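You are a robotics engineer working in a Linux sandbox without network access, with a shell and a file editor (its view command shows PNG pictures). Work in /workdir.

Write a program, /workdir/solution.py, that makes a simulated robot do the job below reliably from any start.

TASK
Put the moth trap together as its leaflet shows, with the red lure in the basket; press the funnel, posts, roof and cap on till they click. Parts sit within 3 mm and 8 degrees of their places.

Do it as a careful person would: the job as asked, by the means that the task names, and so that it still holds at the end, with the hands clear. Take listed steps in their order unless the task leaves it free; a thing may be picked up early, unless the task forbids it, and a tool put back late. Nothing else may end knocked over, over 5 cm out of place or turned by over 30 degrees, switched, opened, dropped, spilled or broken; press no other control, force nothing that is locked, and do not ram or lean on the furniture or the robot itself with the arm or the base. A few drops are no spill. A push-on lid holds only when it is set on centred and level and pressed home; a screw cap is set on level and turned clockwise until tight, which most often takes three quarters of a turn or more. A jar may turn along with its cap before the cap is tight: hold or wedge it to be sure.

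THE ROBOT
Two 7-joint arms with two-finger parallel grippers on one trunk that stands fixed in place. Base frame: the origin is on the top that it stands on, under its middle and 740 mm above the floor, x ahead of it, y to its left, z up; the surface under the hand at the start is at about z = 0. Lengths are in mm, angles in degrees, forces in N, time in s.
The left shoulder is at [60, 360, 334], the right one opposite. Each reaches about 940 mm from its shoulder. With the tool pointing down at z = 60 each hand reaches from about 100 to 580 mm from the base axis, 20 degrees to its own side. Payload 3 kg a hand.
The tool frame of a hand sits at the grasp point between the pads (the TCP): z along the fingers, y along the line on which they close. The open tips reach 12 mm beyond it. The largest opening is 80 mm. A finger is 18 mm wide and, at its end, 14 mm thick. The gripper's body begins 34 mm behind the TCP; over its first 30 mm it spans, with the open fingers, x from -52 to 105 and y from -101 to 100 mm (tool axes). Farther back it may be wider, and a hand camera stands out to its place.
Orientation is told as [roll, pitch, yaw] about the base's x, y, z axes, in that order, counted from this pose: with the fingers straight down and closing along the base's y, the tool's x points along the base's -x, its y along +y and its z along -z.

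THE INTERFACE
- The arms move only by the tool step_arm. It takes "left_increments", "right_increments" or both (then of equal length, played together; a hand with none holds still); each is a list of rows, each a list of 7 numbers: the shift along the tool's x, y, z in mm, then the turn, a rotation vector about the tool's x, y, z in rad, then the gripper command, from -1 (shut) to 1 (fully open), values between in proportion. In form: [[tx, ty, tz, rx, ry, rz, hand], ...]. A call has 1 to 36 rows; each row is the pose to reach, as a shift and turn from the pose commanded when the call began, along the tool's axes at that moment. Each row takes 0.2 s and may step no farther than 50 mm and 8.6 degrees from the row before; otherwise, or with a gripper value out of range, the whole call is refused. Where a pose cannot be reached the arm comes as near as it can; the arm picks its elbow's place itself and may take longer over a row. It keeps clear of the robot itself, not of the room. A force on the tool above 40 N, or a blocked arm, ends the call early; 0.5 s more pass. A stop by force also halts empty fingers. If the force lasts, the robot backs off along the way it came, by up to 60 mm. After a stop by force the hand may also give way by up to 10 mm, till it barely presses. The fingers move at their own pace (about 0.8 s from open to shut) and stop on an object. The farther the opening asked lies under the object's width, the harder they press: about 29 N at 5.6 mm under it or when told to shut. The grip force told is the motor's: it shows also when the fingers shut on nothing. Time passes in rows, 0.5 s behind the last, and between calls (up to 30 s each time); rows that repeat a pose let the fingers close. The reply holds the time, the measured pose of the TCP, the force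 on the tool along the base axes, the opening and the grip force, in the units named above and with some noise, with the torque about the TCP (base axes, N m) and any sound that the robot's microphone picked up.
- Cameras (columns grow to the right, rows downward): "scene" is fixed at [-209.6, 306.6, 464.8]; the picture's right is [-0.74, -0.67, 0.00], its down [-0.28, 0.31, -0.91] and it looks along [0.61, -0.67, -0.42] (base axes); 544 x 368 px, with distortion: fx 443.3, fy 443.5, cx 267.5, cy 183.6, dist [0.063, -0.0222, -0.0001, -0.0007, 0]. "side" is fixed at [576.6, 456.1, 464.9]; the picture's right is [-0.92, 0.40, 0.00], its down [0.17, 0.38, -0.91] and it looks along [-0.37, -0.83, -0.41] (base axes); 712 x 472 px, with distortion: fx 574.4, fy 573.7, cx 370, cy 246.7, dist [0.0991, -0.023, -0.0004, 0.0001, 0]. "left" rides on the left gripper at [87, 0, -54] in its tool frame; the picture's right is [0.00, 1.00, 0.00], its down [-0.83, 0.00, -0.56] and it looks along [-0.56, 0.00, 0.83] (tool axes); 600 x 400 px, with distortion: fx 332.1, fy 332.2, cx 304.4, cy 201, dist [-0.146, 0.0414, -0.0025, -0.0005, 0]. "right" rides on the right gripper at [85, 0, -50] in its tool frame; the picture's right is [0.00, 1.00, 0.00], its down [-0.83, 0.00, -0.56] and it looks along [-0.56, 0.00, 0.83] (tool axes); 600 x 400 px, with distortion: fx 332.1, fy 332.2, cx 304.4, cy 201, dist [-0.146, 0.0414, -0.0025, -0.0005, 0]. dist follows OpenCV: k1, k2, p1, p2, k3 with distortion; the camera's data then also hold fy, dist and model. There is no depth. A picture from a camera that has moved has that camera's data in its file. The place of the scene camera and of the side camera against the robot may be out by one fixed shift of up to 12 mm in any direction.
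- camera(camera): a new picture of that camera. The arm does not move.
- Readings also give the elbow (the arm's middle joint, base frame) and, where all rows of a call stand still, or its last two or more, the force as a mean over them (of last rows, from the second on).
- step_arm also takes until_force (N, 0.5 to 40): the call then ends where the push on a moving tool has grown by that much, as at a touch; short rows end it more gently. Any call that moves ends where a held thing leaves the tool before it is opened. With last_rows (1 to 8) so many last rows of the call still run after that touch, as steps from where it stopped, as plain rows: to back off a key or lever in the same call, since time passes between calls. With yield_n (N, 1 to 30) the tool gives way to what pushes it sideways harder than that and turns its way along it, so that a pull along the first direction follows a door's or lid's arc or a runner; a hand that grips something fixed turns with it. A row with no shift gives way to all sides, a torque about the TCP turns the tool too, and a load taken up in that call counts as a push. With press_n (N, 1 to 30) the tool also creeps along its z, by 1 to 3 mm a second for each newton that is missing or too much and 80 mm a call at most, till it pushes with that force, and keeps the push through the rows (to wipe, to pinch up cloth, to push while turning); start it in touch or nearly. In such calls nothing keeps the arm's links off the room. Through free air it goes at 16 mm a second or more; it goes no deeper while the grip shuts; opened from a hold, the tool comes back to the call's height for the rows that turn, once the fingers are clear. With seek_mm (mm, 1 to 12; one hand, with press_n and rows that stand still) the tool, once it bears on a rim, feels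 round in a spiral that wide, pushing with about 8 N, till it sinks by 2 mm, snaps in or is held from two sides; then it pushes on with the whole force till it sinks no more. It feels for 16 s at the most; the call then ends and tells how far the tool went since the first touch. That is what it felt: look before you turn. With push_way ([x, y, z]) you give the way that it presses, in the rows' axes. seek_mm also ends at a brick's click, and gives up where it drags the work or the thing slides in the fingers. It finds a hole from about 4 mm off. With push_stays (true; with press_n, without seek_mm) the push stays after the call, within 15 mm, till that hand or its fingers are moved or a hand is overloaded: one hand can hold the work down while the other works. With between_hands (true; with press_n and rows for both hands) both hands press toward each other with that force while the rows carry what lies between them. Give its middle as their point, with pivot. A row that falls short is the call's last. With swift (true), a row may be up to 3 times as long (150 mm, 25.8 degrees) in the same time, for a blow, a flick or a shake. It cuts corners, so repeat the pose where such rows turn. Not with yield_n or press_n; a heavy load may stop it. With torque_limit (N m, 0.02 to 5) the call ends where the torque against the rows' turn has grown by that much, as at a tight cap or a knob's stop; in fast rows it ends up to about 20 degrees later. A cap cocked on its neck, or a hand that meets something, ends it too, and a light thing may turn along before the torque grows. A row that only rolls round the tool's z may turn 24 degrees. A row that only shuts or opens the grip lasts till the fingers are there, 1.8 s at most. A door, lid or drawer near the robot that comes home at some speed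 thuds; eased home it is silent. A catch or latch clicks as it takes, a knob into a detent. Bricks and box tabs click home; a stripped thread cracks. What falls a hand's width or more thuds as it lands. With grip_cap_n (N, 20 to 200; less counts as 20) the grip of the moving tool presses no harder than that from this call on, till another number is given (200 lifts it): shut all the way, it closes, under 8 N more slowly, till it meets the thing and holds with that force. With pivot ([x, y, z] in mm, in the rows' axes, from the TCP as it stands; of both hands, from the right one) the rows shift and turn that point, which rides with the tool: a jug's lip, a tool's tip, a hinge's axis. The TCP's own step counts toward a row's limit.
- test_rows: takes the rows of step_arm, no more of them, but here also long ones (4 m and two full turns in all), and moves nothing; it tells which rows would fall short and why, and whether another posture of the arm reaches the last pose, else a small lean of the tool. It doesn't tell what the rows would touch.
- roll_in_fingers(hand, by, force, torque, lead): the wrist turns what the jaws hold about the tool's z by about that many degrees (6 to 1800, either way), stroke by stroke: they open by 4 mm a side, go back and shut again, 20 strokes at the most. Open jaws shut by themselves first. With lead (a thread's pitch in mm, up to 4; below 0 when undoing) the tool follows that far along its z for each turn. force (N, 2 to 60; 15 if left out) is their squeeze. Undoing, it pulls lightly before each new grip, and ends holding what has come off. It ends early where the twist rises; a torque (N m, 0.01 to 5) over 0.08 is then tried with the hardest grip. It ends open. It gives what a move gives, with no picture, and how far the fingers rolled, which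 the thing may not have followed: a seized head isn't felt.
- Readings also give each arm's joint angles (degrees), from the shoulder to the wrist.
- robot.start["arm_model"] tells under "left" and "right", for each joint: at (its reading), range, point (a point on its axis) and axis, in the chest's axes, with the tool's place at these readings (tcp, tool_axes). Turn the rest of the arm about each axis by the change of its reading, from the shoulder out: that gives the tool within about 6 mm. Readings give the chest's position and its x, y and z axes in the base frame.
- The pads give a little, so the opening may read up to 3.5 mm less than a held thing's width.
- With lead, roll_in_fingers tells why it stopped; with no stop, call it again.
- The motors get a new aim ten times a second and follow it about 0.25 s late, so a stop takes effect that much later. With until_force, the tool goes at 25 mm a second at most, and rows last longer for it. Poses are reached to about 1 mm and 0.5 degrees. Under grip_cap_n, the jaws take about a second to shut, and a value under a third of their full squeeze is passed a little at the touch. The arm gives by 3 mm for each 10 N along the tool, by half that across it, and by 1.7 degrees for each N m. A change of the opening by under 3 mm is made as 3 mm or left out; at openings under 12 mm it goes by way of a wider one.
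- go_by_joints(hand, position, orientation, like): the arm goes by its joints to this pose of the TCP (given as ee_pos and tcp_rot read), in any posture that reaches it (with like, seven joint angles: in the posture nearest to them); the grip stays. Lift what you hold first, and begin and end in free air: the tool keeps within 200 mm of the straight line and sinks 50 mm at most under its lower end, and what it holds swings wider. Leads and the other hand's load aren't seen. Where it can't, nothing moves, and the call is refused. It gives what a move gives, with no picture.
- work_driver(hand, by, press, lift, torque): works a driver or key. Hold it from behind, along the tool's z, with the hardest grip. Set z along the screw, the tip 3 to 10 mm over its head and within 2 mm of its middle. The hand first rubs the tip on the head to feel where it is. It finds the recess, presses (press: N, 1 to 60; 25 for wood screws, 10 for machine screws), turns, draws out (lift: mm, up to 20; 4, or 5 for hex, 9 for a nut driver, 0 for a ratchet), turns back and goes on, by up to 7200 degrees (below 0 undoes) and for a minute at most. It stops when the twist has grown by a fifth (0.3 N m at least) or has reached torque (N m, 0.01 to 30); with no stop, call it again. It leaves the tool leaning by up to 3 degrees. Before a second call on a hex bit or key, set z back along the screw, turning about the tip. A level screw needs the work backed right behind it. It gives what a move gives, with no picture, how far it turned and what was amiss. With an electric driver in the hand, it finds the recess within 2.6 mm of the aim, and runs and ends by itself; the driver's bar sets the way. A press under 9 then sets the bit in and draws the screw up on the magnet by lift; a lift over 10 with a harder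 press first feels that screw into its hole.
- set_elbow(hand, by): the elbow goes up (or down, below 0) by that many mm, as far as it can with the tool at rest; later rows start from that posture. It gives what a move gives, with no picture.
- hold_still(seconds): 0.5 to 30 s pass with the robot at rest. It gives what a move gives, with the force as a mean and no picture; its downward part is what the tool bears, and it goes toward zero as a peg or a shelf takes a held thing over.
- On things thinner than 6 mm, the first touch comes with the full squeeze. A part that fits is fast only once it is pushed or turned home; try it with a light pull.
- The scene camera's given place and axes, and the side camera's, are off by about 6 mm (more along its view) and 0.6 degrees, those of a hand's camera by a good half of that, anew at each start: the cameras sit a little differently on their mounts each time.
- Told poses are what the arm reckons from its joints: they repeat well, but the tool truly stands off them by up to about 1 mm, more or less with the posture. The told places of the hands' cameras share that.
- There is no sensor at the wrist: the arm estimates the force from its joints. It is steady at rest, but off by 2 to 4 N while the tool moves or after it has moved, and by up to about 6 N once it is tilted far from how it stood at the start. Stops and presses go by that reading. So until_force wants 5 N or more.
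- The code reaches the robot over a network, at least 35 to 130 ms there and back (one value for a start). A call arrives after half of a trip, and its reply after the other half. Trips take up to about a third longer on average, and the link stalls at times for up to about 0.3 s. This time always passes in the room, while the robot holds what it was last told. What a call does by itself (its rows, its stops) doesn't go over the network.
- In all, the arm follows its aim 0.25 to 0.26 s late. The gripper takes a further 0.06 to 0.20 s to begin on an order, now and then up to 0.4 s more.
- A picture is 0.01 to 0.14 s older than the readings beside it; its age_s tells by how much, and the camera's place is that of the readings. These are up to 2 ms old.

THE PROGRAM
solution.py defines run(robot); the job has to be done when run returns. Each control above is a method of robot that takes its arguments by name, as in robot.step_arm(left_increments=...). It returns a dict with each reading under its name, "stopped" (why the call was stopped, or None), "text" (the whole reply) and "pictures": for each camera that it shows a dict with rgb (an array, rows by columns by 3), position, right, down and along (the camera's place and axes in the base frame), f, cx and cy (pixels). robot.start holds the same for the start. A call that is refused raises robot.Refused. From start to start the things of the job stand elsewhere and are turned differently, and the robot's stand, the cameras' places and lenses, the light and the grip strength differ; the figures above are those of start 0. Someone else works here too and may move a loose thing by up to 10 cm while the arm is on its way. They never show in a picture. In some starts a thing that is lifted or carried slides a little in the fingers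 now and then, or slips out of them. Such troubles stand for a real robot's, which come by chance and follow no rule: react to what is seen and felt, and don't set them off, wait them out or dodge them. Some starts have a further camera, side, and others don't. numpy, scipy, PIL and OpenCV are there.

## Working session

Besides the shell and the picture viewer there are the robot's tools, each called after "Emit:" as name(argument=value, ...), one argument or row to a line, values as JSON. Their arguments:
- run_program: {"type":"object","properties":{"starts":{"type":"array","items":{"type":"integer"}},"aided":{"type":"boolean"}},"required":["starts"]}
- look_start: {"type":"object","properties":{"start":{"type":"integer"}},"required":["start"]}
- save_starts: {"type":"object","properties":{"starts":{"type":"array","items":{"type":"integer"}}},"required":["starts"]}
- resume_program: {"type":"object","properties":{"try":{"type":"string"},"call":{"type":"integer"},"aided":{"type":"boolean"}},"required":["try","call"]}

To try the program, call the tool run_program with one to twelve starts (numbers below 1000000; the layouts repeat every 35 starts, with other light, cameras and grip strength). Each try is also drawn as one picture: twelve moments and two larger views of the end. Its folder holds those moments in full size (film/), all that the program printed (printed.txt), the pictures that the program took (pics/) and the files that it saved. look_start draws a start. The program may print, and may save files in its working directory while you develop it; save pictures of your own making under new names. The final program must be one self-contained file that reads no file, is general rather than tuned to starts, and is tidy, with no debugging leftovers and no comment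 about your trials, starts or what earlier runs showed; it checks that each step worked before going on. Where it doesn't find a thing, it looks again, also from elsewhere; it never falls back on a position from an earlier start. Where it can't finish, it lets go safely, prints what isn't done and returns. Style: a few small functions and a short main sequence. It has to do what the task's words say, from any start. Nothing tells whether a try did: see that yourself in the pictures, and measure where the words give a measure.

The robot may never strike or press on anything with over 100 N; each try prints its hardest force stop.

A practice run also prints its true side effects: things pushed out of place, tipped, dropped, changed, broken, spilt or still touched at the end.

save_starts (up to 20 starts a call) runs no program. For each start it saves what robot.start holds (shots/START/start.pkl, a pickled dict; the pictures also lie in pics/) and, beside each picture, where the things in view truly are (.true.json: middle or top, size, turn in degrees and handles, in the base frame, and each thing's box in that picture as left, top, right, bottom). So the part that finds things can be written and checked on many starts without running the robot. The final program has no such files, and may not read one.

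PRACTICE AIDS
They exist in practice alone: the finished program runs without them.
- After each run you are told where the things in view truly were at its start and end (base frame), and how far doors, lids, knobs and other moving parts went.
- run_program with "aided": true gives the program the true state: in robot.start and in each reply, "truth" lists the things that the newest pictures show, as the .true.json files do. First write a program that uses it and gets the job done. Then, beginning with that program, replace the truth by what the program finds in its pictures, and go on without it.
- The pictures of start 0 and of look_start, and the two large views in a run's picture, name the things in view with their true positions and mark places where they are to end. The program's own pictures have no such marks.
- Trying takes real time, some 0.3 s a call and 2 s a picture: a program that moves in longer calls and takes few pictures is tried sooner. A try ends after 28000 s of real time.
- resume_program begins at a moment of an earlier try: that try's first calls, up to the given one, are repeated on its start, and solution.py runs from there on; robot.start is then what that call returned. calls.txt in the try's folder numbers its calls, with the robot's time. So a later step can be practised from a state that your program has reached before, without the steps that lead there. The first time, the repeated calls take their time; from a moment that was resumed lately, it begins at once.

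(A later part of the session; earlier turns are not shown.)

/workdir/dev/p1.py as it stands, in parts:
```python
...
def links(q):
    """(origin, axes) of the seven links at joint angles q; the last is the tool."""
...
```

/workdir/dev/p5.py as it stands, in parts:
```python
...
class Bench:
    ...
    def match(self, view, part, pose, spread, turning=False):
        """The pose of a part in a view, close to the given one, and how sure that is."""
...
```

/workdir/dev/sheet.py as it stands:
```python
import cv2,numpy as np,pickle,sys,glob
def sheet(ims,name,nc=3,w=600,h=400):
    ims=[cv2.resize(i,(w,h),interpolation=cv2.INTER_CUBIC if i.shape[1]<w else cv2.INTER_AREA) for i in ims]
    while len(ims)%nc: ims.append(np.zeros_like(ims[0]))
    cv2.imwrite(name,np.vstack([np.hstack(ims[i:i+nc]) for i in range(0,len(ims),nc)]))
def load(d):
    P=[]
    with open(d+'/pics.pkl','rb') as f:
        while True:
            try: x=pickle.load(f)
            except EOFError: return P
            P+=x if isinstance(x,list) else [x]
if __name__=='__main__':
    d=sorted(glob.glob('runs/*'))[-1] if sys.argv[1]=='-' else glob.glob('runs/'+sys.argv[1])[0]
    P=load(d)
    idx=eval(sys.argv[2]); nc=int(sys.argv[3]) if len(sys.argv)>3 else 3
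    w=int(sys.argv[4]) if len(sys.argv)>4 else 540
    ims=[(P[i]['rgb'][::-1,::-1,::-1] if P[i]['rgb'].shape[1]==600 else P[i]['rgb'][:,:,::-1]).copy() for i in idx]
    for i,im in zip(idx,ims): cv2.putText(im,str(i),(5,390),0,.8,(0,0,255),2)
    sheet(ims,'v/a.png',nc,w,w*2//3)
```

```bash
cd /workdir; for s in 106 108; do echo "#### $s"; grep -B7 -A16 "left the tool" runs/012_start$s/log.txt | cut -c1-250; done; echo; grep -h "HELD" runs/012*/log.txt | awk '{print}' | grep -v "tilt [01]/[01]" | head; for s in 100 107; do echo "#### $s"; sed -n '/===== funnel/,$p' runs/012_start$s/log.txt | cut -c1-280; done
```

```text
#### 106
    59.1 step<close_in<take [ 113.2 -133.9   62.4] [ -0.1 -12.1 130.5] F [-0.2  0.9  0.6] o 39.9 g 0.1 [  13   14   37  162 -142   -6   61]
     pic 12 t97
   close funnel 0.56 [-0.2  0.  -0.1 -0.  -0.   0.3]
    60.8 step<close_in<take [ 113.3 -133.6   45.1] [ -0.1 -11.6 131. ] F [0.2 1.9 1.7] o 39.9 g 0.1 [  16   19   34  161 -142   -2   59]
    62.0 step<open_to<take [ 113.3 -133.6   45.1] [ -0.1 -11.6 131. ] F [-0.1  1.9  1.8] o 17.8 g 43.7 [  16   19   34  161 -142   -2   59]
     pic 13 t101
   gripped 0.48 [ 0.5 -0.4 -0.2  0.  -0.2  0.2]
    63.6 step<take<mount_part [ 113.5 -133.6   76.4] [ -0.1 -11.6 131. ] F [-1.   1.4  1. ] o 0.0 g 34.4 [  18   10   33  163 -139  -10   59] stopped in row 5 (right hand): the held thing left the tool; the commanded pose is now the measured one
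    64.8 step<open_to<persist [ 113.3 -133.6   76.1] [ -0.1 -11.6 131. ] F [-0.7  1.7  0.6] o 39.9 g 0.0 [  18   10   33  163 -139  -10   59]
    65.8 step<rise<persist [ 113.4 -133.6   93.6] [ -0.1 -11.6 130.9] F [-0.6  2.1 -0.9] o 39.9 g 0.0 [  21    5   31  163 -140  -14   62]
    66.5 step<open_to<take [ 113.3 -133.5   93.5] [ -0.1 -11.6 131. ] F [-0.8  2.5 -0.9] o 39.9 g 0.1 [  21    5   31  163 -140  -14   62]
   choose 11 gap, cost [34.  8.] [  16.    5.   36.  163. -139.  -14.   61.]
    68.2 swing<travel<take [ 113.  -133.6   94.7] [  0.  -11.9 130.6] F [-0.8  1.9 -0.2] o 39.9 g 0.0 [  19    4   32  164 -138  -14   59]
     pic 14 t109
   close funnel 0.64 [-2.4  2.3  0.  -0.   0.1 -2.6]
    72.2 step<close_in<take [ 111.1 -135.2   62.9] [  0.1 -11.9 128.5] F [0.  0.5 1.4] o 39.9 g 0.1 [  10   14   38  164 -135   -5   54]
     pic 15 t115
   close funnel 0.57 [-0.3  0.1  0.   0.  -0.   0.2]
    73.9 step<close_in<take [ 110.7 -134.8   44.2] [ -0.3 -12.  128.1] F [0.2 0.  1. ] o 39.9 g 0.1 [   7   20   40  163 -137    1   54]
    75.1 step<open_to<take [ 110.7 -134.9   44.1] [ -0.3 -12.  128.1] F [0.7 0.2 1.2] o 18.2 g 44.7 [   7   20   40  163 -137    1   54]
     pic 16 t118
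   gripped 0.52 [ 0.3 -0.4 -0.   0.  -0.2 -0. ]
    77.5 step<take<mount_part [ 111.  -134.9   94. ] [ -0.3 -12.  128.1] F [-1.3  0.6  0.6] o 18.2 g 43.8 [  10    4   40  165 -134  -13   56]
   choose 35 gap, cost [37.  0.] [ 15. -13.  11. 164.  28.  20. -59.]
#### 108
    64.6 step<close_in<take [155.4 -65.3  45.5] [   0.   -12.1 -170.6] F [0.1 0.2 1.2] o 40.3 g 0.1 [  67    8    7  164   38   16 -153]
    65.7 step<open_to<take [155.4 -65.2  45.4] [   0.   -12.1 -170.6] F [0.1 0.2 1.5] o 18.2 g 30.7 [  67    8    7  164   39   16 -153]
     pic 13 t108
   gripped 0.49 [ 0.1  0.   0.1  0.1 -0.1  0.7]
    68.1 step<take<mount_part [155.4 -65.1  96. ] [   0.   -12.1 -170.6] F [-0.4 -1.5 -0.7] o 18.2 g 30.0 [  66   -4    5  167   27   25 -143]
   choose 38 gap, cost [30.  0.] [ 75.  10.  -1. 137.   1.  21.  -2.]
   choose 37 gap, cost [31.  0.] [ 75.  14.  -1. 130.   1.  25.  -2.]
    69.7 swing<travel<bring [172.4 -31.3 110.6] [ -0.8 -11.9 174.1] F [-0.2 -0.1  0. ] o 0.0 g 21.6 [  65   -3    6  163   29   25 -130] stopped (right hand): the held thing left the tool; the commanded pose is now the measured one
    70.9 step<open_to<persist [172.6 -31.4 109.4] [ -0.8 -11.9 174.1] F [-0.5 -1.   0. ] o 40.0 g 0.2 [  65   -3    6  163   29   25 -130]
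    71.6 step<open_to<take [172.6 -31.3 109.4] [ -0.8 -11.9 174.1] F [-0.5 -1.   0.1] o 40.0 g 0.2 [  65   -3    6  163   29   25 -130]
   choose 30 gap, cost [35.  8.] [  66.   -4.    5.  167.   27.   25. -143.]
    72.8 swing<travel<take [156.2 -65.6  94.8] [   0.   -12.1 -170.3] F [ 0.9 -0.1  0.5] o 40.0 g 0.1 [  65   -4    6  167   27   25 -143]
     pic 14 t116 funnel d=[ 2.5 25.3  0.2] tilt 0/0
   close funnel 0.14 [-2.   2.1 -0.4  0.  -0.  48.1]
     pic 15 t120 funnel d=[ 2.5 25.3  0.2] tilt 0/0
   spot funnel [(0.37, 166, -87), (0.03, -39, 74), (0.2, 120, -133), (0.08, 102, -49)]
   choose 36 gap, cost [34.  0.] [  84.   -2.  -12.  167.   -1.   14. -107.]
    79.0 swing<travel<take [167.1 -40.6  93.7] [ -0.1   0.1 179.3] F [-0.6 -0.9 -1.3] o 40.0 g 0.2 [  62   -2   10  167    1   14 -108]
   strayed [  84.   -2.  -12.  167.   -1.   14. -107.]
    80.4 swing<travel<take [167.  -40.8  93.6] [ -0.1   0.  179.4] F [-0.5 -0.9 -1.3] o 40.0 g 0.1 [  62   -2   10  167    1   14 -109]
   strayed [  84.   -2.  -12.  167.   -1.   14. -107.]
    81.7 swing<travel<take [167.  -40.8  93.6] [ -0.1   0.  179.4] F [-0.5 -0.8 -1.4] o 40.0 g 0.0 [  62   -2   10  167    1   14 -109]
   strayed [  84.   -2.  -12.  167.   -1.   14. -107.]
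    83.0 swing<travel<take [167.  -40.8  93.6] [ -0.1   0.  179.4] F [-0.5 -0.9 -1.3] o 40.0 g 0.0 [  62   -2   10  167    1   14 -109]

     pic 9 t72 HELD bucket d=[-0.5  1.   2.6] tilt 3/0
     pic 9 t142 HELD bucket d=[1.6 2.3 3.1] tilt 2/0
     pic 9 t91 HELD bucket d=[-0.   1.2  1.5] tilt 3/0
     pic 9 t83 HELD bucket d=[-1.2  2.   1.8] tilt 3/0
     pic 9 t104 HELD bucket d=[0.6 2.4 2.4] tilt 4/0
     pic 9 t104 HELD bucket d=[1.9 0.4 2.6] tilt 3/0
     pic 9 t64 HELD bucket d=[-0.5  2.2  2.5] tilt 3/0
     pic 9 t64 HELD bucket d=[-0.8  2.4  2.2] tilt 3/0
     pic 9 t79 HELD bucket d=[-1.6  1.9  3. ] tilt 4/0
#### 100
===== funnel
    49.2 step<open_to<take [300.2 -32.5 125.4] [ -4.5   0.  -15.5] F [ 1.3 -1.8 -2.5] o 39.9 g 0.2 [ 26   2  28 152  -5  30  74]
   choose 38 gap, cost [33.  0.] [ 73.  11.   2. 147.  -1.  22.   4.]
    51.0 swing<travel<take [302.8  35.7 136.1] [-0.8 -3.1 28.4] F [ 2.  -1.2 -2.3] o 39.9 g 0.2 [ 48   6  10 146  -8  26  36]
    52.4 swing<travel<take [167.3  75.5  93.3] [-0.1  0.3 73.3] F [ 1.5  0.8 -0.5] o 39.9 g 0.1 [ 72  11   4 147  -2  22   5]
     pic 11 t86
   close funnel 0.62 [-1.5  0.5 -0.2 -0.1 -0.1 -0.1]
    56.6 step<close_in<take [169.4  75.4  61.8] [ 0.1 -0.3 73.1] F [ 0.8  1.4 -0.5] o 39.9 g 0.0 [ 72  17   4 146  -4  16   5]
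     pic 12 t101
   close funnel 0.59 [0.3 0.2 0.2 0.  0.  0.1]
    58.2 step<close_in<take [168.6  74.4  42.9] [ 0.   0.2 72.7] F [ 2.3  1.8 -0.2] o 39.9 g 0.0 [ 72  20   3 146  -4  14   6]
    59.4 step<open_to<take [168.6  74.4  43. ] [ 0.   0.2 72.7] F [2.2 1.6 0. ] o 18.2 g 37.0 [ 72  20   3 146  -4  14   6]
     pic 13 t104 funnel d=[ 0.3 -1.3  0.4] tilt 2/0
   gripped 0.41 [-0.6  1.1  1.4 -0.1  0.7  1. ]
    61.8 step<take<mount_part [168.3  74.4  92.4] [ 0.   0.2 72.7] F [ 4.4  2.3 -2.7] o 18.2 g 37.3 [ 71  12   5 147  -2  22   5]
   choose 39 gap, cost [37.  0.] [ 56.  -9.  -0. 157.   1.  31.  43.]
   choose 39 gap, cost [37.  0.] [ 59.  -4.  -6. 152.   0.  32.  40.]
    63.0 swing<travel<bring [236.1  49.  127.4] [ 1.4 -0.7 45.4] F [ 1.6  1.  -3.6] o 18.2 g 36.6 [ 66   5   0 149   2  25  19]
    64.4 swing<travel<bring [316.6 -27.2 166.2] [ 0.7  0.3 12. ] F [-0.6  0.  -3.3] o 18.2 g 37.1 [ 59  -4  -7 152   0  32  40]
     pic 14 t112 HELD funnel d=[-0.1 -0.7  0.6] tilt 1/0
   held 0.45 [-0.   0.1  0.1  0.2  0.  -0. ] 0.54 [-1.5  0.3  1.4  1.1  0.1  1. ]
   trap 0.66 [-0.1  0.4 -0.   0.1 -0.1 -0. ]
    65.9 step<insert<mount_part [277.6 -34.9 149.3] [ 1.5  0.  12.6] F [ 4.2  1.2 -1.3] o 18.2 g 36.7 [ 60  -6  -4 158   1  27  42]
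    66.9 step<insert<mount_part [278.2 -34.8 139.9] [ 2.   0.2 13. ] F [ 1.7  1.2 -0.5] o 18.2 g 36.6 [ 61  -4  -5 159   3  25  40]
     pic 15 t118 HELD funnel d=[ 0.5 -0.6 -0.2] tilt 0/0
   held 0.53 [-0.  0. -0. -0. -0.  0.] 0.53 [ 0.   0.  -0.  -0.1 -0.  -0. ]
   trap 0.49 [-0.3 -0.1 -0.1  0.3  0.   0. ]
    68.2 step<insert<mount_part [277.6 -35.3 132.2] [ 2.   0.2 13.1] F [ 2.   0.3 -0.9] o 18.2 g 37.0 [ 61  -3  -5 159   4  23  40]
     pic 16 t121 HELD funnel d=[-0.1 -1.  -0.1] tilt 0/0
   held 0.53 [-0.  0. -0. -0. -0.  0.] 0.53 [ 0.1  0.  -0.1 -0.1 -0.1 -0. ]
   trap 0.46 [-0.1 -0.5 -0.3  0.2 -0.  -0. ]
   off [ 0.   0.4  0.3 -0.2  0.1 -0.1]
    71.6 step<insert<mount_part [277.9 -35.5 103.9] [ 1.6  0.1 13.1] F [ 0.7 -1.6  0.3] o 18.2 g 37.5 [ 60   3  -4 158   4  18  39] TOUCH
   foot 60.79020897012865 tight 60
    72.8 step<open_to<let_go [277.9 -35.5 103.9] [ 1.6  0.1 13.1] F [ 0.9 -1.5 -1.4] o 38.1 g 0.0 [ 60   3  -4 158   4  18  39]
    74.5 step<rise<let_go [277.1 -35.8 153.4] [ 1.5  0.1 13.1] F [ 2.3  1.7 -4.6] o 38.1 g 0.0 [ 60  -7  -4 159   2  27  41]
     pic 17 t134
   trap 0.58 [ 0.5 -0.2  1.5  0.2 -0.2 -0. ]
   seated 0.6 [ 0.  -0.1  0.1 -0.1 -0.1  0.1]
    76.1 step<open_to<press_on_top [277.2 -35.6 153.2] [ 1.5  0.1 13.1] F [ 2.2  1.6 -4.4] o 80.1 g 0.1 [ 60  -7  -4 159   2  27  41]
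   choose 37 gap, cost [33.  0.] [  3. -16.  54. 162.  27.  31.  79.]
    77.7 swing<travel<press_on_top [281.9 -49.5 165.1] [  2.6   1.2 -16.7] F [-0.4  1.7 -2.1] o 80.1 g 0.2 [ 32 -12  25 160  14  29  60]
    79.3 swing<travel<press_on_top [287.5 -79.6 150.5] [ -0.1   0.2 -46.8] F [ 1.7  1.  -2.3] o 80.1 g 0.0 [  2 -16  54 162  27  31  79]
     pic 18 t139
   trap 0.62 [-0.6 -0.6  1.5  0.1 -0.1  0. ]
    83.1 step<press_on_top<mount_part [289.7 -80.3 101.8] [  0.2   0.  -46.7] F [-1.   1.3  3.4] o 80.1 g 0.0 [-11  -1  62 163   3  17  95] heard: snap stopped in row 14 (right hand): the force on the tool passed its limit at 74 N (the readings are from after the stop); the comma
    84.0 step<press<press_on_top [291.9 -76.8 102. ] [  0.1   0.  -46.6] F [-0.4  0.7  0.1] o 80.1 g 0.0 [-12   0  63 162   0  17  98] stopped in row 2 (right hand): the force on the tool passed its limit at 61 N (the readings are from after the stop); the commanded pose is now t
    85.0 step<press<press_on_top [294.7 -75.  102.1] [  0.2   0.1 -46.6] F [1.4 2.  0.5] o 80.1 g 0.1 [-13   1  62 162  -3  18  99] stopped in row 3 (right hand): the force on the tool passed its limit at 49 N (the readings are from after the stop); the commanded pose is now the 
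    86.6 step<press<press_on_top [296.8 -72.7 101.9] [  0.2   0.  -46.7] F [ 0.7  0.6 -1.5] o 80.1 g 0.0 [-13   2  62 161  -6  18 101] stopped in row 3 (right hand): the force on the tool passed its limit at 56 N (the readings are from after the stop); the commanded pose is now t
    88.1 step<rise<press_on_top [296.2 -72.8 151.6] [  0.2  -0.1 -46.7] F [-0.4  0.6 -2.9] o 80.1 g 0.2 [ -2 -16  58 160  27  31  78]
     pic 19 t149 bucket d=[7.1 7.4 0.5] tilt 0/0 funnel d=[7.1 7.4 1. ] tilt 0/0
   trap 0.61 [ 5.1 -9.6 -0.1  0.1  0.1 -1.5]
   seated 0.65 [ 0.3 -0.   0.4 -0.3 -0.3  0.2]
    89.3 step<open_to<press_on_top [296.6 -72.7 151.7] [  0.2  -0.1 -46.7] F [-0.7  0.8 -3.1] o 80.1 g 0.1 [ -2 -16  58 160  26  31  79]
   choose 38 gap, cost [33.  0.] [  0. -14.  55. 160.  24.  30. -38.]
    92.8 swing<travel<press_on_top [297.4 -72.7 150.9] [ 0.2  0.1 71.7] F [ 0.   0.5 -4.1] o 80.1 g 0.1 [  1 -14  55 160  23  30 -38]
     pic 20 t153
   trap 0.67 [-0.2  0.5  0.6 -0.   0.   0.2]
    96.6 step<press_on_top<mount_part [296.7 -73.9 102.1] [ 0.   0.  71.6] F [ 1.   0.9 -0.4] o 80.1 g 0.0 [-10   2  60 161  -4  18 -18] TOUCH
    97.6 step<press<press_on_top [299.3 -70.9 101.8] [-0.2 -0.1 71.7] F [ 0.2  0.5 -1. ] o 80.1 g 0.1 [-10   2  59 161  -7  18 -16] stopped in row 3 (right hand): the force on the tool passed its limit at 61 N (the readings are from after the stop); the commanded pose is now the 
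    98.5 step<press<press_on_top [300.6 -68.9 101.8] [-0.1  0.  71.7] F [ 1.4  1.7 -1.3] o 80.1 g 0.0 [-10   3  59 160  -8  18 -15] stopped in row 2 (right hand): the force on the tool passed its limit at 74 N (the readings are from after the stop); the commanded pose is now the 
    99.4 step<press<press_on_top [301.4 -67.5 101.7] [-0.1  0.  71.8] F [ 2.   1.8 -2.3] o 80.1 g 0.1 [-10   3  58 160 -10  18 -14] stopped in row 2 (right hand): the force on the tool passed its limit at 45 N (the readings are from after the stop); the commanded pose is now the 
   101.0 step<rise<press_on_top [301.3 -67.9 151.9] [-0.2 -0.1 71.7] F [ 3.  -0.4 -3. ] o 80.1 g 0.1 [ -3 -14  59 159  24  30 -38]
     pic 21 t162 bucket d=[7.3 8.4 0.5] tilt 0/0 funnel d=[7.3 8.4 1. ] tilt 0/0
   trap 0.62 [ 5.7 -8.6  1.3  0.1  0.  -1.3]
   seated 0.68 [ 0.2 -0.2 -0.5 -0.   0.1  0.1]
   choose 37 gap, cost [62.  0.] [  8. -14.  -0. 134.   6. 110.   7.]
   104.0 swing<travel<stand_back [ 329.8 -300.1  340.1] [-0.2 49.9 -0.3] F [ 2.4  1.  -2. ] o 80.1 g 0.0 [  8 -14   0 134   6 110   7]
#### 107
===== funnel
    49.3 step<open_to<take [ 393.8 -146.2  134.7] [ -3.9   0.2 -30.8] F [-1.2  0.5 -0.1] o 40.2 g 0.0 [ 28  -2   5 155  -3  30  66]
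   choose 36 gap, cost [24.  0.] [  74.    8.    7.  152.   -3.   19. -122.]
    53.6 swing<travel<take [213.3  51.2 126.2] [ -2.2   3.1 158.6] F [ 0.9 -0.9  2.2] o 40.2 g 0.0 [ 54   4  15 150 -11  23 -80]
    55.4 swing<travel<take [121.1  56.2  93.1] [  -0.1    0.1 -154.2] F [1.8 0.2 0.3] o 40.2 g 0.1 [  68    8   12  152   -5   19 -120]
     pic 11 t79
   close funnel 0.62 [ 2.1  1.2 -0.2  0.1 -0.1 -0. ]
    59.7 step<close_in<take [120.   57.5  60.9] [   0.2   -0.3 -154.3] F [1.  0.2 1.8] o 40.2 g 0.1 [  72   15    8  151   -7   15 -119]
     pic 12 t95
   close funnel 0.6 [-0.2  0.3 -0.2  0.1 -0.1  0. ]
    61.3 step<close_in<take [119.8  57.   43. ] [  -0.1    0.1 -154.3] F [-0.5 -0.1  2.8] o 40.2 g 0.1 [  74   18    6  150  -10   12 -117]
    62.3 step<open_to<take [119.8  56.9  43. ] [  -0.1    0.1 -154.3] F [-0.9 -0.3  3. ] o 18.2 g 40.6 [  74   18    6  150  -10   12 -117]
     pic 13 t98
   gripped 0.59 [0.1 0.  0.1 0.  0.1 0.1]
    64.8 step<take<mount_part [119.6  56.6  92.5] [  -0.1    0.1 -154.4] F [-0.2  0.3 -1.3] o 18.2 g 40.3 [  70    8   11  152   -5   19 -120]
   choose 38 gap, cost [37.  0.] [ 27.  -8.   2. 157.   0.  31. -89.]
   choose 38 gap, cost [37.  0.] [ 35.  -8.  -0. 156.  -0.  31. -83.]
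    66.7 swing<travel<bring [363.1 -33.9 209.5] [ -8.    1.9 133.9] F [-1.   1.1  0.3] o 18.2 g 40.4 [ 42  -9   6 152  -3  29 -84]
    67.7 swing<travel<bring [ 389.  -135.3  167. ] [ -0.4   0.  117.7] F [-0.8  1.7  0.2] o 18.2 g 40.1 [ 35  -8   0 156   0  31 -83]
     pic 14 t107 HELD funnel d=[-0.3  0.5 -1. ] tilt 0/0
   held 0.53 [-0.  0. -0.  0. -0. -0.] 0.53 [-0.3  0.   0.2 -0.  -0.1 -0.3]
   trap 0.59 [ 1.1  0.8 -0.1  0.1  0.  -0. ]
    69.3 step<insert<mount_part [ 407.1 -168.   150.4] [ -0.1   0.3 117.7] F [-0.5  1.2  0.9] o 18.2 g 40.2 [ 32  -5  -3 157  -1  28 -88]
    70.3 step<insert<mount_part [ 407.2 -167.   139.6] [ -0.1   0.4 117.8] F [ 0.2 -0.2  1.3] o 18.2 g 39.7 [ 32  -3  -3 157  -1  26 -88]
     pic 15 t111 HELD funnel d=[ 0.  -0.3 -0.4] tilt 0/0
   held 0.53 [ 0.  0. -0.  0.  0.  0.] 0.53 [ 0.1  0.  -0.1  0.1  0.   0.1]
   trap 0.48 [-0.  -0.4  0.1  0.1 -0.  -0. ]
    71.7 step<insert<mount_part [ 407.7 -168.9  133. ] [  0.2   0.  117.8] F [ 0.4 -0.2  2. ] o 18.2 g 40.4 [ 32  -2  -3 157   0  25 -89]
     pic 16 t114 HELD funnel d=[ 0.3  0.1 -0.9] tilt 0/0
   held 0.53 [-0.  -0.  -0.   0.   0.  -0.1] 0.53 [-0.2  0.   0.1  0.  -0.  -0.2]
   trap 0.48 [-0.1  0.4 -0.5  0.2 -0.1 -0. ]
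   off [ 0.6 -0.3 -0.5 -0.3 -0.1 -0. ]
    75.2 step<insert<mount_part [ 407.4 -167.7  103.2] [ -0.2   0.  117.8] F [-0.3  0.4  1.6] o 18.2 g 40.4 [ 32   4  -3 157   0  19 -89] TOUCH
   foot 59.755901231122316 tight 60
    76.3 step<open_to<let_go [ 407.5 -167.7  103.1] [ -0.2   0.  117.8] F [-0.2  0.5  1.4] o 38.1 g 0.0 [ 32   4  -3 157   0  19 -89]
    78.1 step<rise<let_go [ 407.1 -168.1  153.4] [ -0.3   0.  117.8] F [-0.2  0.  -1.7] o 38.1 g 0.1 [ 32  -6  -3 157  -1  28 -88]
     pic 17 t123
   trap 0.57 [ 0.8  0.1  1.  -0.  -0.1 -0.3]
   seated 0.57 [ 0.   0.   0.1  0.1 -0.1 -0. ]
    79.7 step<open_to<press_on_top [ 407.1 -168.   153.1] [ -0.2   0.  117.8] F [-0.2 -0.2 -1.7] o 80.1 g 0.0 [ 32  -6  -3 157  -1  28 -88]
   choose 39 gap, cost [33.  0.] [ 19. -12.  11. 165.   5.  28.  28.]
    83.2 swing<travel<press_on_top [ 367.  -188.5  150.5] [ 0.   0.1 -2.4] F [ 0.9 -0.6  2. ] o 80.1 g 0.2 [ 19 -12  12 165   6  28  28]
     pic 18 t129
   trap 0.63 [-0.6 -0.6  1.  -0.  -0.   0.1]
    87.0 step<press_on_top<mount_part [ 367.3 -188.9  102.4] [ 0.1  0.1 -2.3] F [ 0.2 -0.9  1.3] o 80.1 g 0.0 [ 17  -2  12 165   2  17  30] heard: snap TOUCH
    89.7 step<press<press_on_top [ 367.7 -188.6  101.3] [ 0.  -0.1 -2.4] F [-4.1 -0.9 19.1] o 80.1 g 0.0 [ 17  -2  12 165   1  17  31]
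    92.5 step<press<press_on_top [ 368.  -188.5  101.3] [ 0.  -0.2 -2.4] F [-4.5 -4.5 30.3] o 80.1 g 0.2 [ 17  -2  12 165   1  17  31]
    95.3 step<press<press_on_top [ 368.1 -188.4  101.3] [ 0.  -0.2 -2.4] F [-4.1 -4.5 30. ] o 80.1 g 0.0 [ 17  -1  12 165   1  17  31]
    97.0 step<rise<press_on_top [ 366.8 -189.3  141.4] [ 0.   0.  -2.4] F [-0.5  0.1  0.2] o 80.1 g 0.0 [ 18 -11  12 165   5  26  28]
     pic 19 t146
   trap 0.65 [ 0.5 -0.2  0.1 -0.1 -0.  -0.1]
   seated 0.65 [ 0. -0.  0. -0. -0.  0.]
    98.3 step<open_to<press_on_top [ 366.9 -189.2  141.3] [ 0.   0.  -2.4] F [-0.5  0.1  0.2] o 80.1 g 0.1 [ 18 -11  12 165   5  26  28]
   choose 40 gap, cost [33.  0.] [ 28. -12.   1. 165.   1.  27.  31.]
    99.3 swing<travel<press_on_top [ 367.1 -189.3  150.7] [ 0.   0.  -2.4] F [-0.1  0.4  0. ] o 80.1 g 0.0 [ 26 -12   3 165   1  27  30]
     pic 20 t149
   trap 0.64 [ 0.1 -0.1 -0.1 -0.1 -0.1  0. ]
   103.2 step<press_on_top<mount_part [ 367.7 -189.   101.4] [ 0.   0.  -2.4] F [ 0.4 -0.8  2.6] o 80.1 g 0.1 [ 26  -2   3 165   0  17  31] TOUCH
   106.0 step<press<press_on_top [ 368.6 -188.2  101.3] [ 0.  -0.2 -2.3] F [-2.  -2.5 20.3] o 80.1 g 0.0 [ 26  -1   3 165   0  17  31]
   108.7 step<press<press_on_top [ 368.8 -188.2  101.3] [ 0.  -0.2 -2.3] F [-5.4 -4.6 32.2] o 80.1 g 0.0 [ 26  -1   3 165   0  17  31]
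   111.5 step<press<press_on_top [ 368.9 -188.1  101.3] [ 0.  -0.2 -2.3] F [-5.4 -4.4 31.8] o 80.1 g 0.1 [ 26  -1   3 165   0  17  31]
   113.1 step<rise<press_on_top [ 367.3 -189.4  141. ] [ 0.   0.  -2.3] F [ 0.1  0.7 -0.5] o 80.1 g 0.0 [ 26 -10   4 165   1  25  30]
     pic 21 t164
   trap 0.65 [ 1.7  0.1  0.1 -0.1 -0.1  0.1]
   seated 0.65 [-0. -0.  0. -0.  0. -0.]
   choose 38 gap, cost [117.   0.] [ 18. -13.  -1. 123.   7.  94.  16.]
   115.0 swing<travel<stand_back [ 423.1 -193.9  241.1] [-2.2 11.9 -2.9] F [-0.3  1.2  0.1] o 80.1 g 0.1 [ 24 -12   0 144   4  59  24]
   116.6 swing<travel<stand_back [ 429.6 -220.4  379.6] [ 0.  24.9  0. ] F [-0.2  1.2 -0.3] o 80.1 g 0.0 [ 18 -13  -1 124   7  93  16]
```

```bash
cd /workdir; cat > dev/t11.py <<'E'
from lib import *
def smin(q):
    L=links(q); tcp=L[-1][0]; O=[L[0][0],L[0][0],L[0][0],L[3][0],L[4][0],L[4][0],L[6][0]]
    A=[L[j][1][...,:,2-j%2] for j in range(7)]
    J=np.stack([np.concatenate([np.cross(a,tcp-o)/300,a],-1) for a,o in zip(A,O)],-1)
    U,S,V=np.linalg.svd(J); return S[...,-1],U[...,-1]
for q in ([-11,-1,62,163,3,17,95],[-10,2,60,161,-4,18,-18],[39,7,-9,152,3,21,59],[17,-2,12,165,2,17,30],[7,20,40,163,-137,1,54],[27,-6,5,161,-66,20,-69],[53,14,2,158,-2,8,-57],[74,18,6,150,-10,12,-117],[26,4,1,165,-3,35,-1],[45,17,-6,156,141,-15,-28],[12,-3,18,152,3,32,-14],[5,10,-1,169,7,1,7]):
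    s,u=smin(np.array(q,float)); print(q,round(s,3),u)
import pickle
S=pickle.load(open('shots/0/start.pkl','rb')); 
for k in ('left','right'):
    m=S['arm_model'][k]; print(k, {a:b for a,b in m.items() if a!='joints'} if isinstance(m,dict) else '')
    for j in (m['joints'] if isinstance(m,dict) and 'joints' in m else []): print('  ',j)
import re
for blk in open('truth_all.txt').read().split('== ')[1:]:
    P={}
    for l in blk.split('\n')[1:]:
        m=re.match(r'\s+(.*?) \[(.*?)\]',l)
        if m: P.setdefault(m.group(1),[]).append(np.array(eval(m.group(2))))
    b=P['trap bucket'][0]; f=lambda n:' '.join('%3.0f/%3.0f'%(np.hypot(*(p-b)[:2]),np.hypot(p[0]-60,p[1]+360)) for p in P.get(n,[]))
    print(blk.split()[0].rjust(2),b[:2],'r%3.0f'%np.hypot(b[0]-60,b[1]+360),'post',f('roof post'),'roof',f('trap roof'),'bas',f('lure basket'),'lure',f('red lure'),'cap',f('basket cap'),'fun',f('trap funnel'))
E
python3 dev/t11.py
```

```text
Traceback (most recent call last):
  File "/workdir/dev/t11.py", line 8, in <module>
    s,u=smin(np.array(q,float)); print(q,round(s,3),u)
                                         ~~~~~^^^^^
TypeError: type numpy.ndarray doesn't define __round__ method
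```

```bash
cd /workdir; sed -i 's/round(s,3)/round(float(s),3)/' dev/t11.py; python3 dev/t11.py
```

```text
[-11, -1, 62, 163, 3, 17, 95] 0.089 [-0.27 -0.38  0.79  0.31  0.24  0.05]
[-10, 2, 60, 161, -4, 18, -18] 0.095 [-0.24 -0.38  0.8   0.29  0.28  0.05]
[39, 7, -9, 152, 3, 21, 59] 0.263 [ 0.15 -0.11 -0.18  0.84  0.43  0.18]
[17, -2, 12, 165, 2, 17, 30] 0.209 [-0.08 -0.16  0.22  0.86  0.41  0.14]
[7, 20, 40, 163, -137, 1, 54] 0.158 [-0.18 -0.34 -0.07  0.89 -0.1  -0.18]
[27, -6, 5, 161, -66, 20, -69] 0.2 [ 0.   -0.08 -0.61  0.24 -0.75  0.06]
[53, 14, 2, 158, -2, 8, -57] 0.187 [-0.13  0.09 -0.06 -0.52 -0.83 -0.09]
[74, 18, 6, 150, -10, 12, -117] 0.236 [-0.18 -0.01 -0.21  0.09 -0.95 -0.13]
[26, 4, 1, 165, -3, 35, -1] 0.431 [ 0.   -0.04 -0.18 -0.82 -0.54  0.08]
[45, 17, -6, 156, 141, -15, -28] 0.134 [ 0.28  0.09  0.33  0.2   0.87 -0.1 ]
[12, -3, 18, 152, 3, 32, -14] 0.35 [-0.17 -0.28  0.21  0.85  0.28  0.23]
[5, 10, -1, 169, 7, 1, 7] 0.113 [-0.05 -0.1  -0.16  0.97 -0.13  0.03]
left {'at': [38.45, 32.95, 3.68, 77.93, -2.12, 69.17, 42.27], 'range': [[-164.0, 164.0], [-99.0, 99.0], [-164.0, 164.0], [6.0, 174.0], [-164.0, 164.0], [-33.0, 179.0], [-209.0, 119.0]], 'point': [[60.0, 360.0, 0.0], [60.0, 360.0, 0.0], [194.6, 253.1, 265.2], [245.4, 206.0, 220.4], [534.7, -52.9, 161.0], [534.7, -52.9, 161.0], [599.8, -112.2, 54.1]], 'axis': [[0.0, 0.0, -1.0], [0.6218, 0.7832, 0.0], [-0.426, 0.3382, -0.8391], [0.6626, 0.7481, -0.0349], [-0.6914, 0.629, 0.3553], [0.6728, 0.7398, -0.0003], [0.0, 0.0003, 1.0]], 'slides': [False, False, False, False, False, False, False], 'tcp': [599.8, -112.2, -45.9], 'tool_axes': [[-1.0, 0.0004, 0.0], [0.0004, 1.0, -0.0004], [0.0, -0.0003, -1.0]]}
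right {'at': [1.9, -43.66, -24.89, 163.8, -20.05, 58.62, -6.0], 'range': [[-164.0, 164.0], [-99.0, 99.0], [-164.0, 164.0], [6.0, 174.0], [-164.0, 164.0], [-33.0, 179.0], [-209.0, 119.0]], 'point': [[60.0, -360.0, 0.0], [60.0, -360.0, 0.0], [-158.1, -367.2, 228.6], [-102.8, -400.1, 280.3], [260.6, -466.6, 146.9], [260.6, -466.6, 146.9], [348.2, -475.9, 40.0]], 'axis': [[0.0, 0.0, 1.0], [-0.0332, 0.9995, 0.0], [-0.6901, -0.0229, 0.7234], [0.2743, 0.9167, 0.2906], [0.8495, -0.0893, -0.52], [0.1031, 0.9947, -0.0024], [0.0006, -0.0025, -1.0]], 'slides': [False, False, False, False, False, False, False], 'tcp': [348.3, -476.2, -60.0], 'tool_axes': [[-1.0, -0.0014, -0.0006], [-0.0014, 1.0, -0.0025], [0.0006, -0.0025, -1.0]]}
 0 [ 241 -199] r242 post 111/236 141/286 roof 240/482 bas 111/343 lure 145/334 cap 278/404 fun 190/405
 1 [ 329 -187] r320 post 145/188 120/238 roof 171/442 bas 111/272 lure 141/310 cap 237/207 fun 252/198
 2 [ 307 -203] r293 post 119/188  98/238 roof 191/462 bas 305/131 lure 265/245 cap 110/190 fun 275/384
 3 [ 409 -207] r381 post 153/236 116/286 roof 208/495 bas 247/311 lure 202/183 cap 135/322 fun 264/269
 4 [ 317 -159] r326 post  96/253  94/301 roof 196/516 bas 295/399 lure 162/390 cap 277/200 fun 211/444
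 5 [252 -55] r360 post 297/228 308/280 roof 188/448 bas 339/364 lure 416/224 cap 303/391 fun 186/185
 6 [ 374 -164] r370 post 122/253  92/301 roof 180/495 bas 118/290 lure 139/346 cap 179/232 fun 274/377
 7 [ 182 -161] r233 post 105/209 140/255 roof 204/427 bas 210/338 lure 272/220 cap 343/342 fun 154/373
 8 [ 341 -143] r355 post 119/253 107/301 roof 171/507 bas 231/329 lure 123/419 cap 167/317 fun 196/362
 9 [ 241 -343] r182 post 117/245 146/294 roof 176/354 bas 196/134 lure 181/343 cap 251/376 fun 177/214
10 [ 388 -151] r389 post 141/253 110/301 roof 192/481 bas 258/154 lure 152/349 cap 176/289 fun 268/299
11 [ 169 -180] r210 post 138/253 185/301 roof 231/433 bas 291/304 lure 236/282 cap 228/367 fun 134/336
12 [ 204 -224] r198 post  88/253 138/301 roof 276/474 bas 235/407 lure 275/404 cap 245/356 fun 242/419
13 [ 337 -145] r351 post 116/253 105/301 roof 166/500 bas 132/438 lure  98/363 cap 208/374 fun 190/350
14 [ 294 -440] r247 post 140/236 147/286 roof 414/486 bas 238/192 lure 225/393 cap 305/406 fun 436/389
15 [ 309 -150] r326 post 102/253 105/301 roof 190/511 bas 102/239 lure 178/363 cap 170/433 fun 233/460
16 [ 426 -153] r420 post 169/253 130/301 roof 156/511 bas 199/244 lure 244/204 cap 206/311 fun 216/342
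17 [ 211 -136] r270 post 117/209 139/255 roof 170/424 bas 200/232 lure 153/358 cap 235/320 fun 178/386
18 [ 318 -191] r308 post 113/236 111/286 roof 168/464 bas 208/286 lure 114/194 cap 123/414 fun 213/378
19 [ 412 -377] r352 post 177/253 146/301 roof 420/507 bas 205/147 lure 306/423 cap 295/482 fun 279/310
20 [ 339 -357] r279 post 119/253 107/301 roof 218/377 bas 222/257 lure 295/260 cap 314/337 fun 399/515
21 [ 372 -400] r315 post 172/253 153/301 roof 402/497 bas 137/376 lure 104/322 cap 149/189 fun 435/328
22 [ 426 -231] r388 post 139/253  88/301 roof 231/519 bas 208/212 lure 246/239 cap 221/170 fun 187/325
23 [ 258 -380] r199 post 133/253 154/301 roof 403/490 bas 265/366 lure 179/363 cap 184/282 fun 370/348
24 [ 214 -136] r272 post 136/253 170/301 roof 212/454 bas 237/385 lure 343/401 cap 256/245 fun 156/400
25 [ 323 -263] r280 post  94/228  89/280 roof 241/486 bas 149/294 lure  96/197 cap 149/132 fun 211/338
26 [ 266 -340] r207 post  93/253 117/301 roof 335/484 bas 208/253 lure 151/276 cap 180/386 fun 350/382
27 [ 339 -390] r281 post 149/253 140/301 roof 432/533 bas 255/241 lure 242/143 cap 195/185 fun 446/449
28 [ 430 -243] r388 post 153/236 107/286 roof 319/412 bas 197/366 lure 284/163 cap 221/298 fun 177/285
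29 [ 336 -383] r277 post 141/253 133/301 roof 342/464 bas 218/234 lure 260/127 cap 170/371 fun 459/427
30 [ 329 -145] r344 post 113/253 106/301 roof 185/519 bas 120/224 lure 136/400 cap 213/292 fun 236/447
31 [ 231 -206] r230 post 144/178 156/230 roof 184/414 bas  97/176 lure 190/278 cap 205/346 fun 198/352
32 [ 396 -216] r366 post 179/188 135/238 roof 184/418 bas 279/141 lure 171/195 cap 146/240 fun 379/215
33 [ 351 -148] r360 post 120/253 103/301 roof 222/533 bas 191/169 lure 158/336 cap 201/333 fun 172/328
34 [ 342 -211] r319 post 137/188 103/238 roof 166/448 bas 123/327 lure 157/188 cap 152/340 fun 249/328
```

```bash
cd /workdir; for d in runs/012*; do echo "## $d"; grep -E "=====|  off |  foot |pressed|seated" $d/log.txt | sed -e 's/tight.*//' -e 's/seat .*//' -e 's/\(\.[0-9]\)[0-9]*/\1/g' | tr -s ' ' | tr '\n' ' ' | sed 's/=====/\n/g' | grep -v "^ funnel" | cut -c1-330; echo; done
```

```text
## runs/012_start100


## runs/012_start101

 first post 

## runs/012_start102

 first post 

## runs/012_start103

 first post  off [-0.3 -0.3 0.4 -0.1 0. -0.3]  foot 89.5   pressed 15 89.1   pressed 22 87.8   seated 0.5 [ 0.2 0.1 -0.9 -0.2 0.5 -0. ] 
 second post  off [ 0.6 0.1 0.1 -0.4 -0.1 -0.2]  foot 90.1   pressed 15 88.9   seated 0.5 [ 0. -0. -0.1 -0. 0. -0. ] 
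 roof  off [-0.1 -0.7 -0.3 0. -0. -0.1]  foot 147.4   pressed 15 147.0   pressed 22 145.9   seated 0.5 [-0. 0. -0.1 0.1 0. 0.1] 
 basket 

## runs/012_start104

 first post  off [ 0.1 0.4 -0.3 -0.1 -0.2 0.1]  foot 89.8   pressed 15 88.3   seated 0.5 [ 0.1 -0.2 -0.6 0.1 0. 0.1] 
 second post 

## runs/012_start105

 first post  off [ 0.4 -0.4 -0.8 0. -0.2 -0.2]  foot 91.1   pressed 15 90.7   pressed 22 90.4   pressed 30 89.5   seated 0.5 [ 0.1 -0.1 -0.2 -0.1 0.2 -0. ] 
 second post 

## runs/012_start106


## runs/012_start107


## runs/012_start108


## runs/012_start109

 first post 

## runs/012_start110

 first post  off [ 0.6 -0.2 -0.7 -0.1 0.3 0.3]  foot 90.1   pressed 15 90.0   pressed 22 88.7   seated 0.5 [ 0.3 0. -0.3 -0.1 0.1 -0. ] 
 second post  off [ 0.5 -0. 0.3 -0. -0.2 0.2]  foot 99.3   off [-0.5 -0.4 0.1 0.1 0.1 -0. ]  foot 90.1   pressed 15 88.8   seated 0.5 [-0.3 0.1 -0.5 0.1 -0.5 -0.1] 
 roof  off [-0.8 -0.2 1.2 0.5 0.3 -0.5]  foot 147.6   pressed 15 147.4   pressed 22 146.3   seated 0.5 [-0. -0. 0. 0.1 -0.1 -0.1] 
 basket  off [ 0.1 -0.6 -0.3 -0. 0. -0.4]  foot 157.7   pressed 15 155.7   pressed 22 147.7   pressed 30 133.5   pressed 30 133.5   seated 0.5 [ 0.2 -0.1 0.5 -0.1 0. -0. ] 
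 red lure 

## runs/012_start111

 first post  off [ 0.5 -0.4 -0.5 0. -0.1 0.2]  foot 100.7   off [ 0.7 -0.4 -0.3 0.1 -0.1 -0.1]  foot 99.8   off [ 1.7 -0.4 -0.2 -0.1 0.5 0.4]  foot 90.9   pressed 15 90.5   pressed 22 89.6   seated 0.5 [ 0. -0.3 0.7 -0.1 -0.5 -0. ] 
 second post  off [ 0.5 0.5 -0.2 0.4 -0.1 -0.1]  foot 90.8   pressed 15 90.5   pressed 22 89.6   seated 0.5 [ 0. -0. 0.3 -0. -0.1 0.1] 
 roof 
```

```bash
cd /workdir; python3 dev/sheet.py "011*" "[0,1,2,3,4,5,44,45,46]" 3 560
```

```text
(no output)
```

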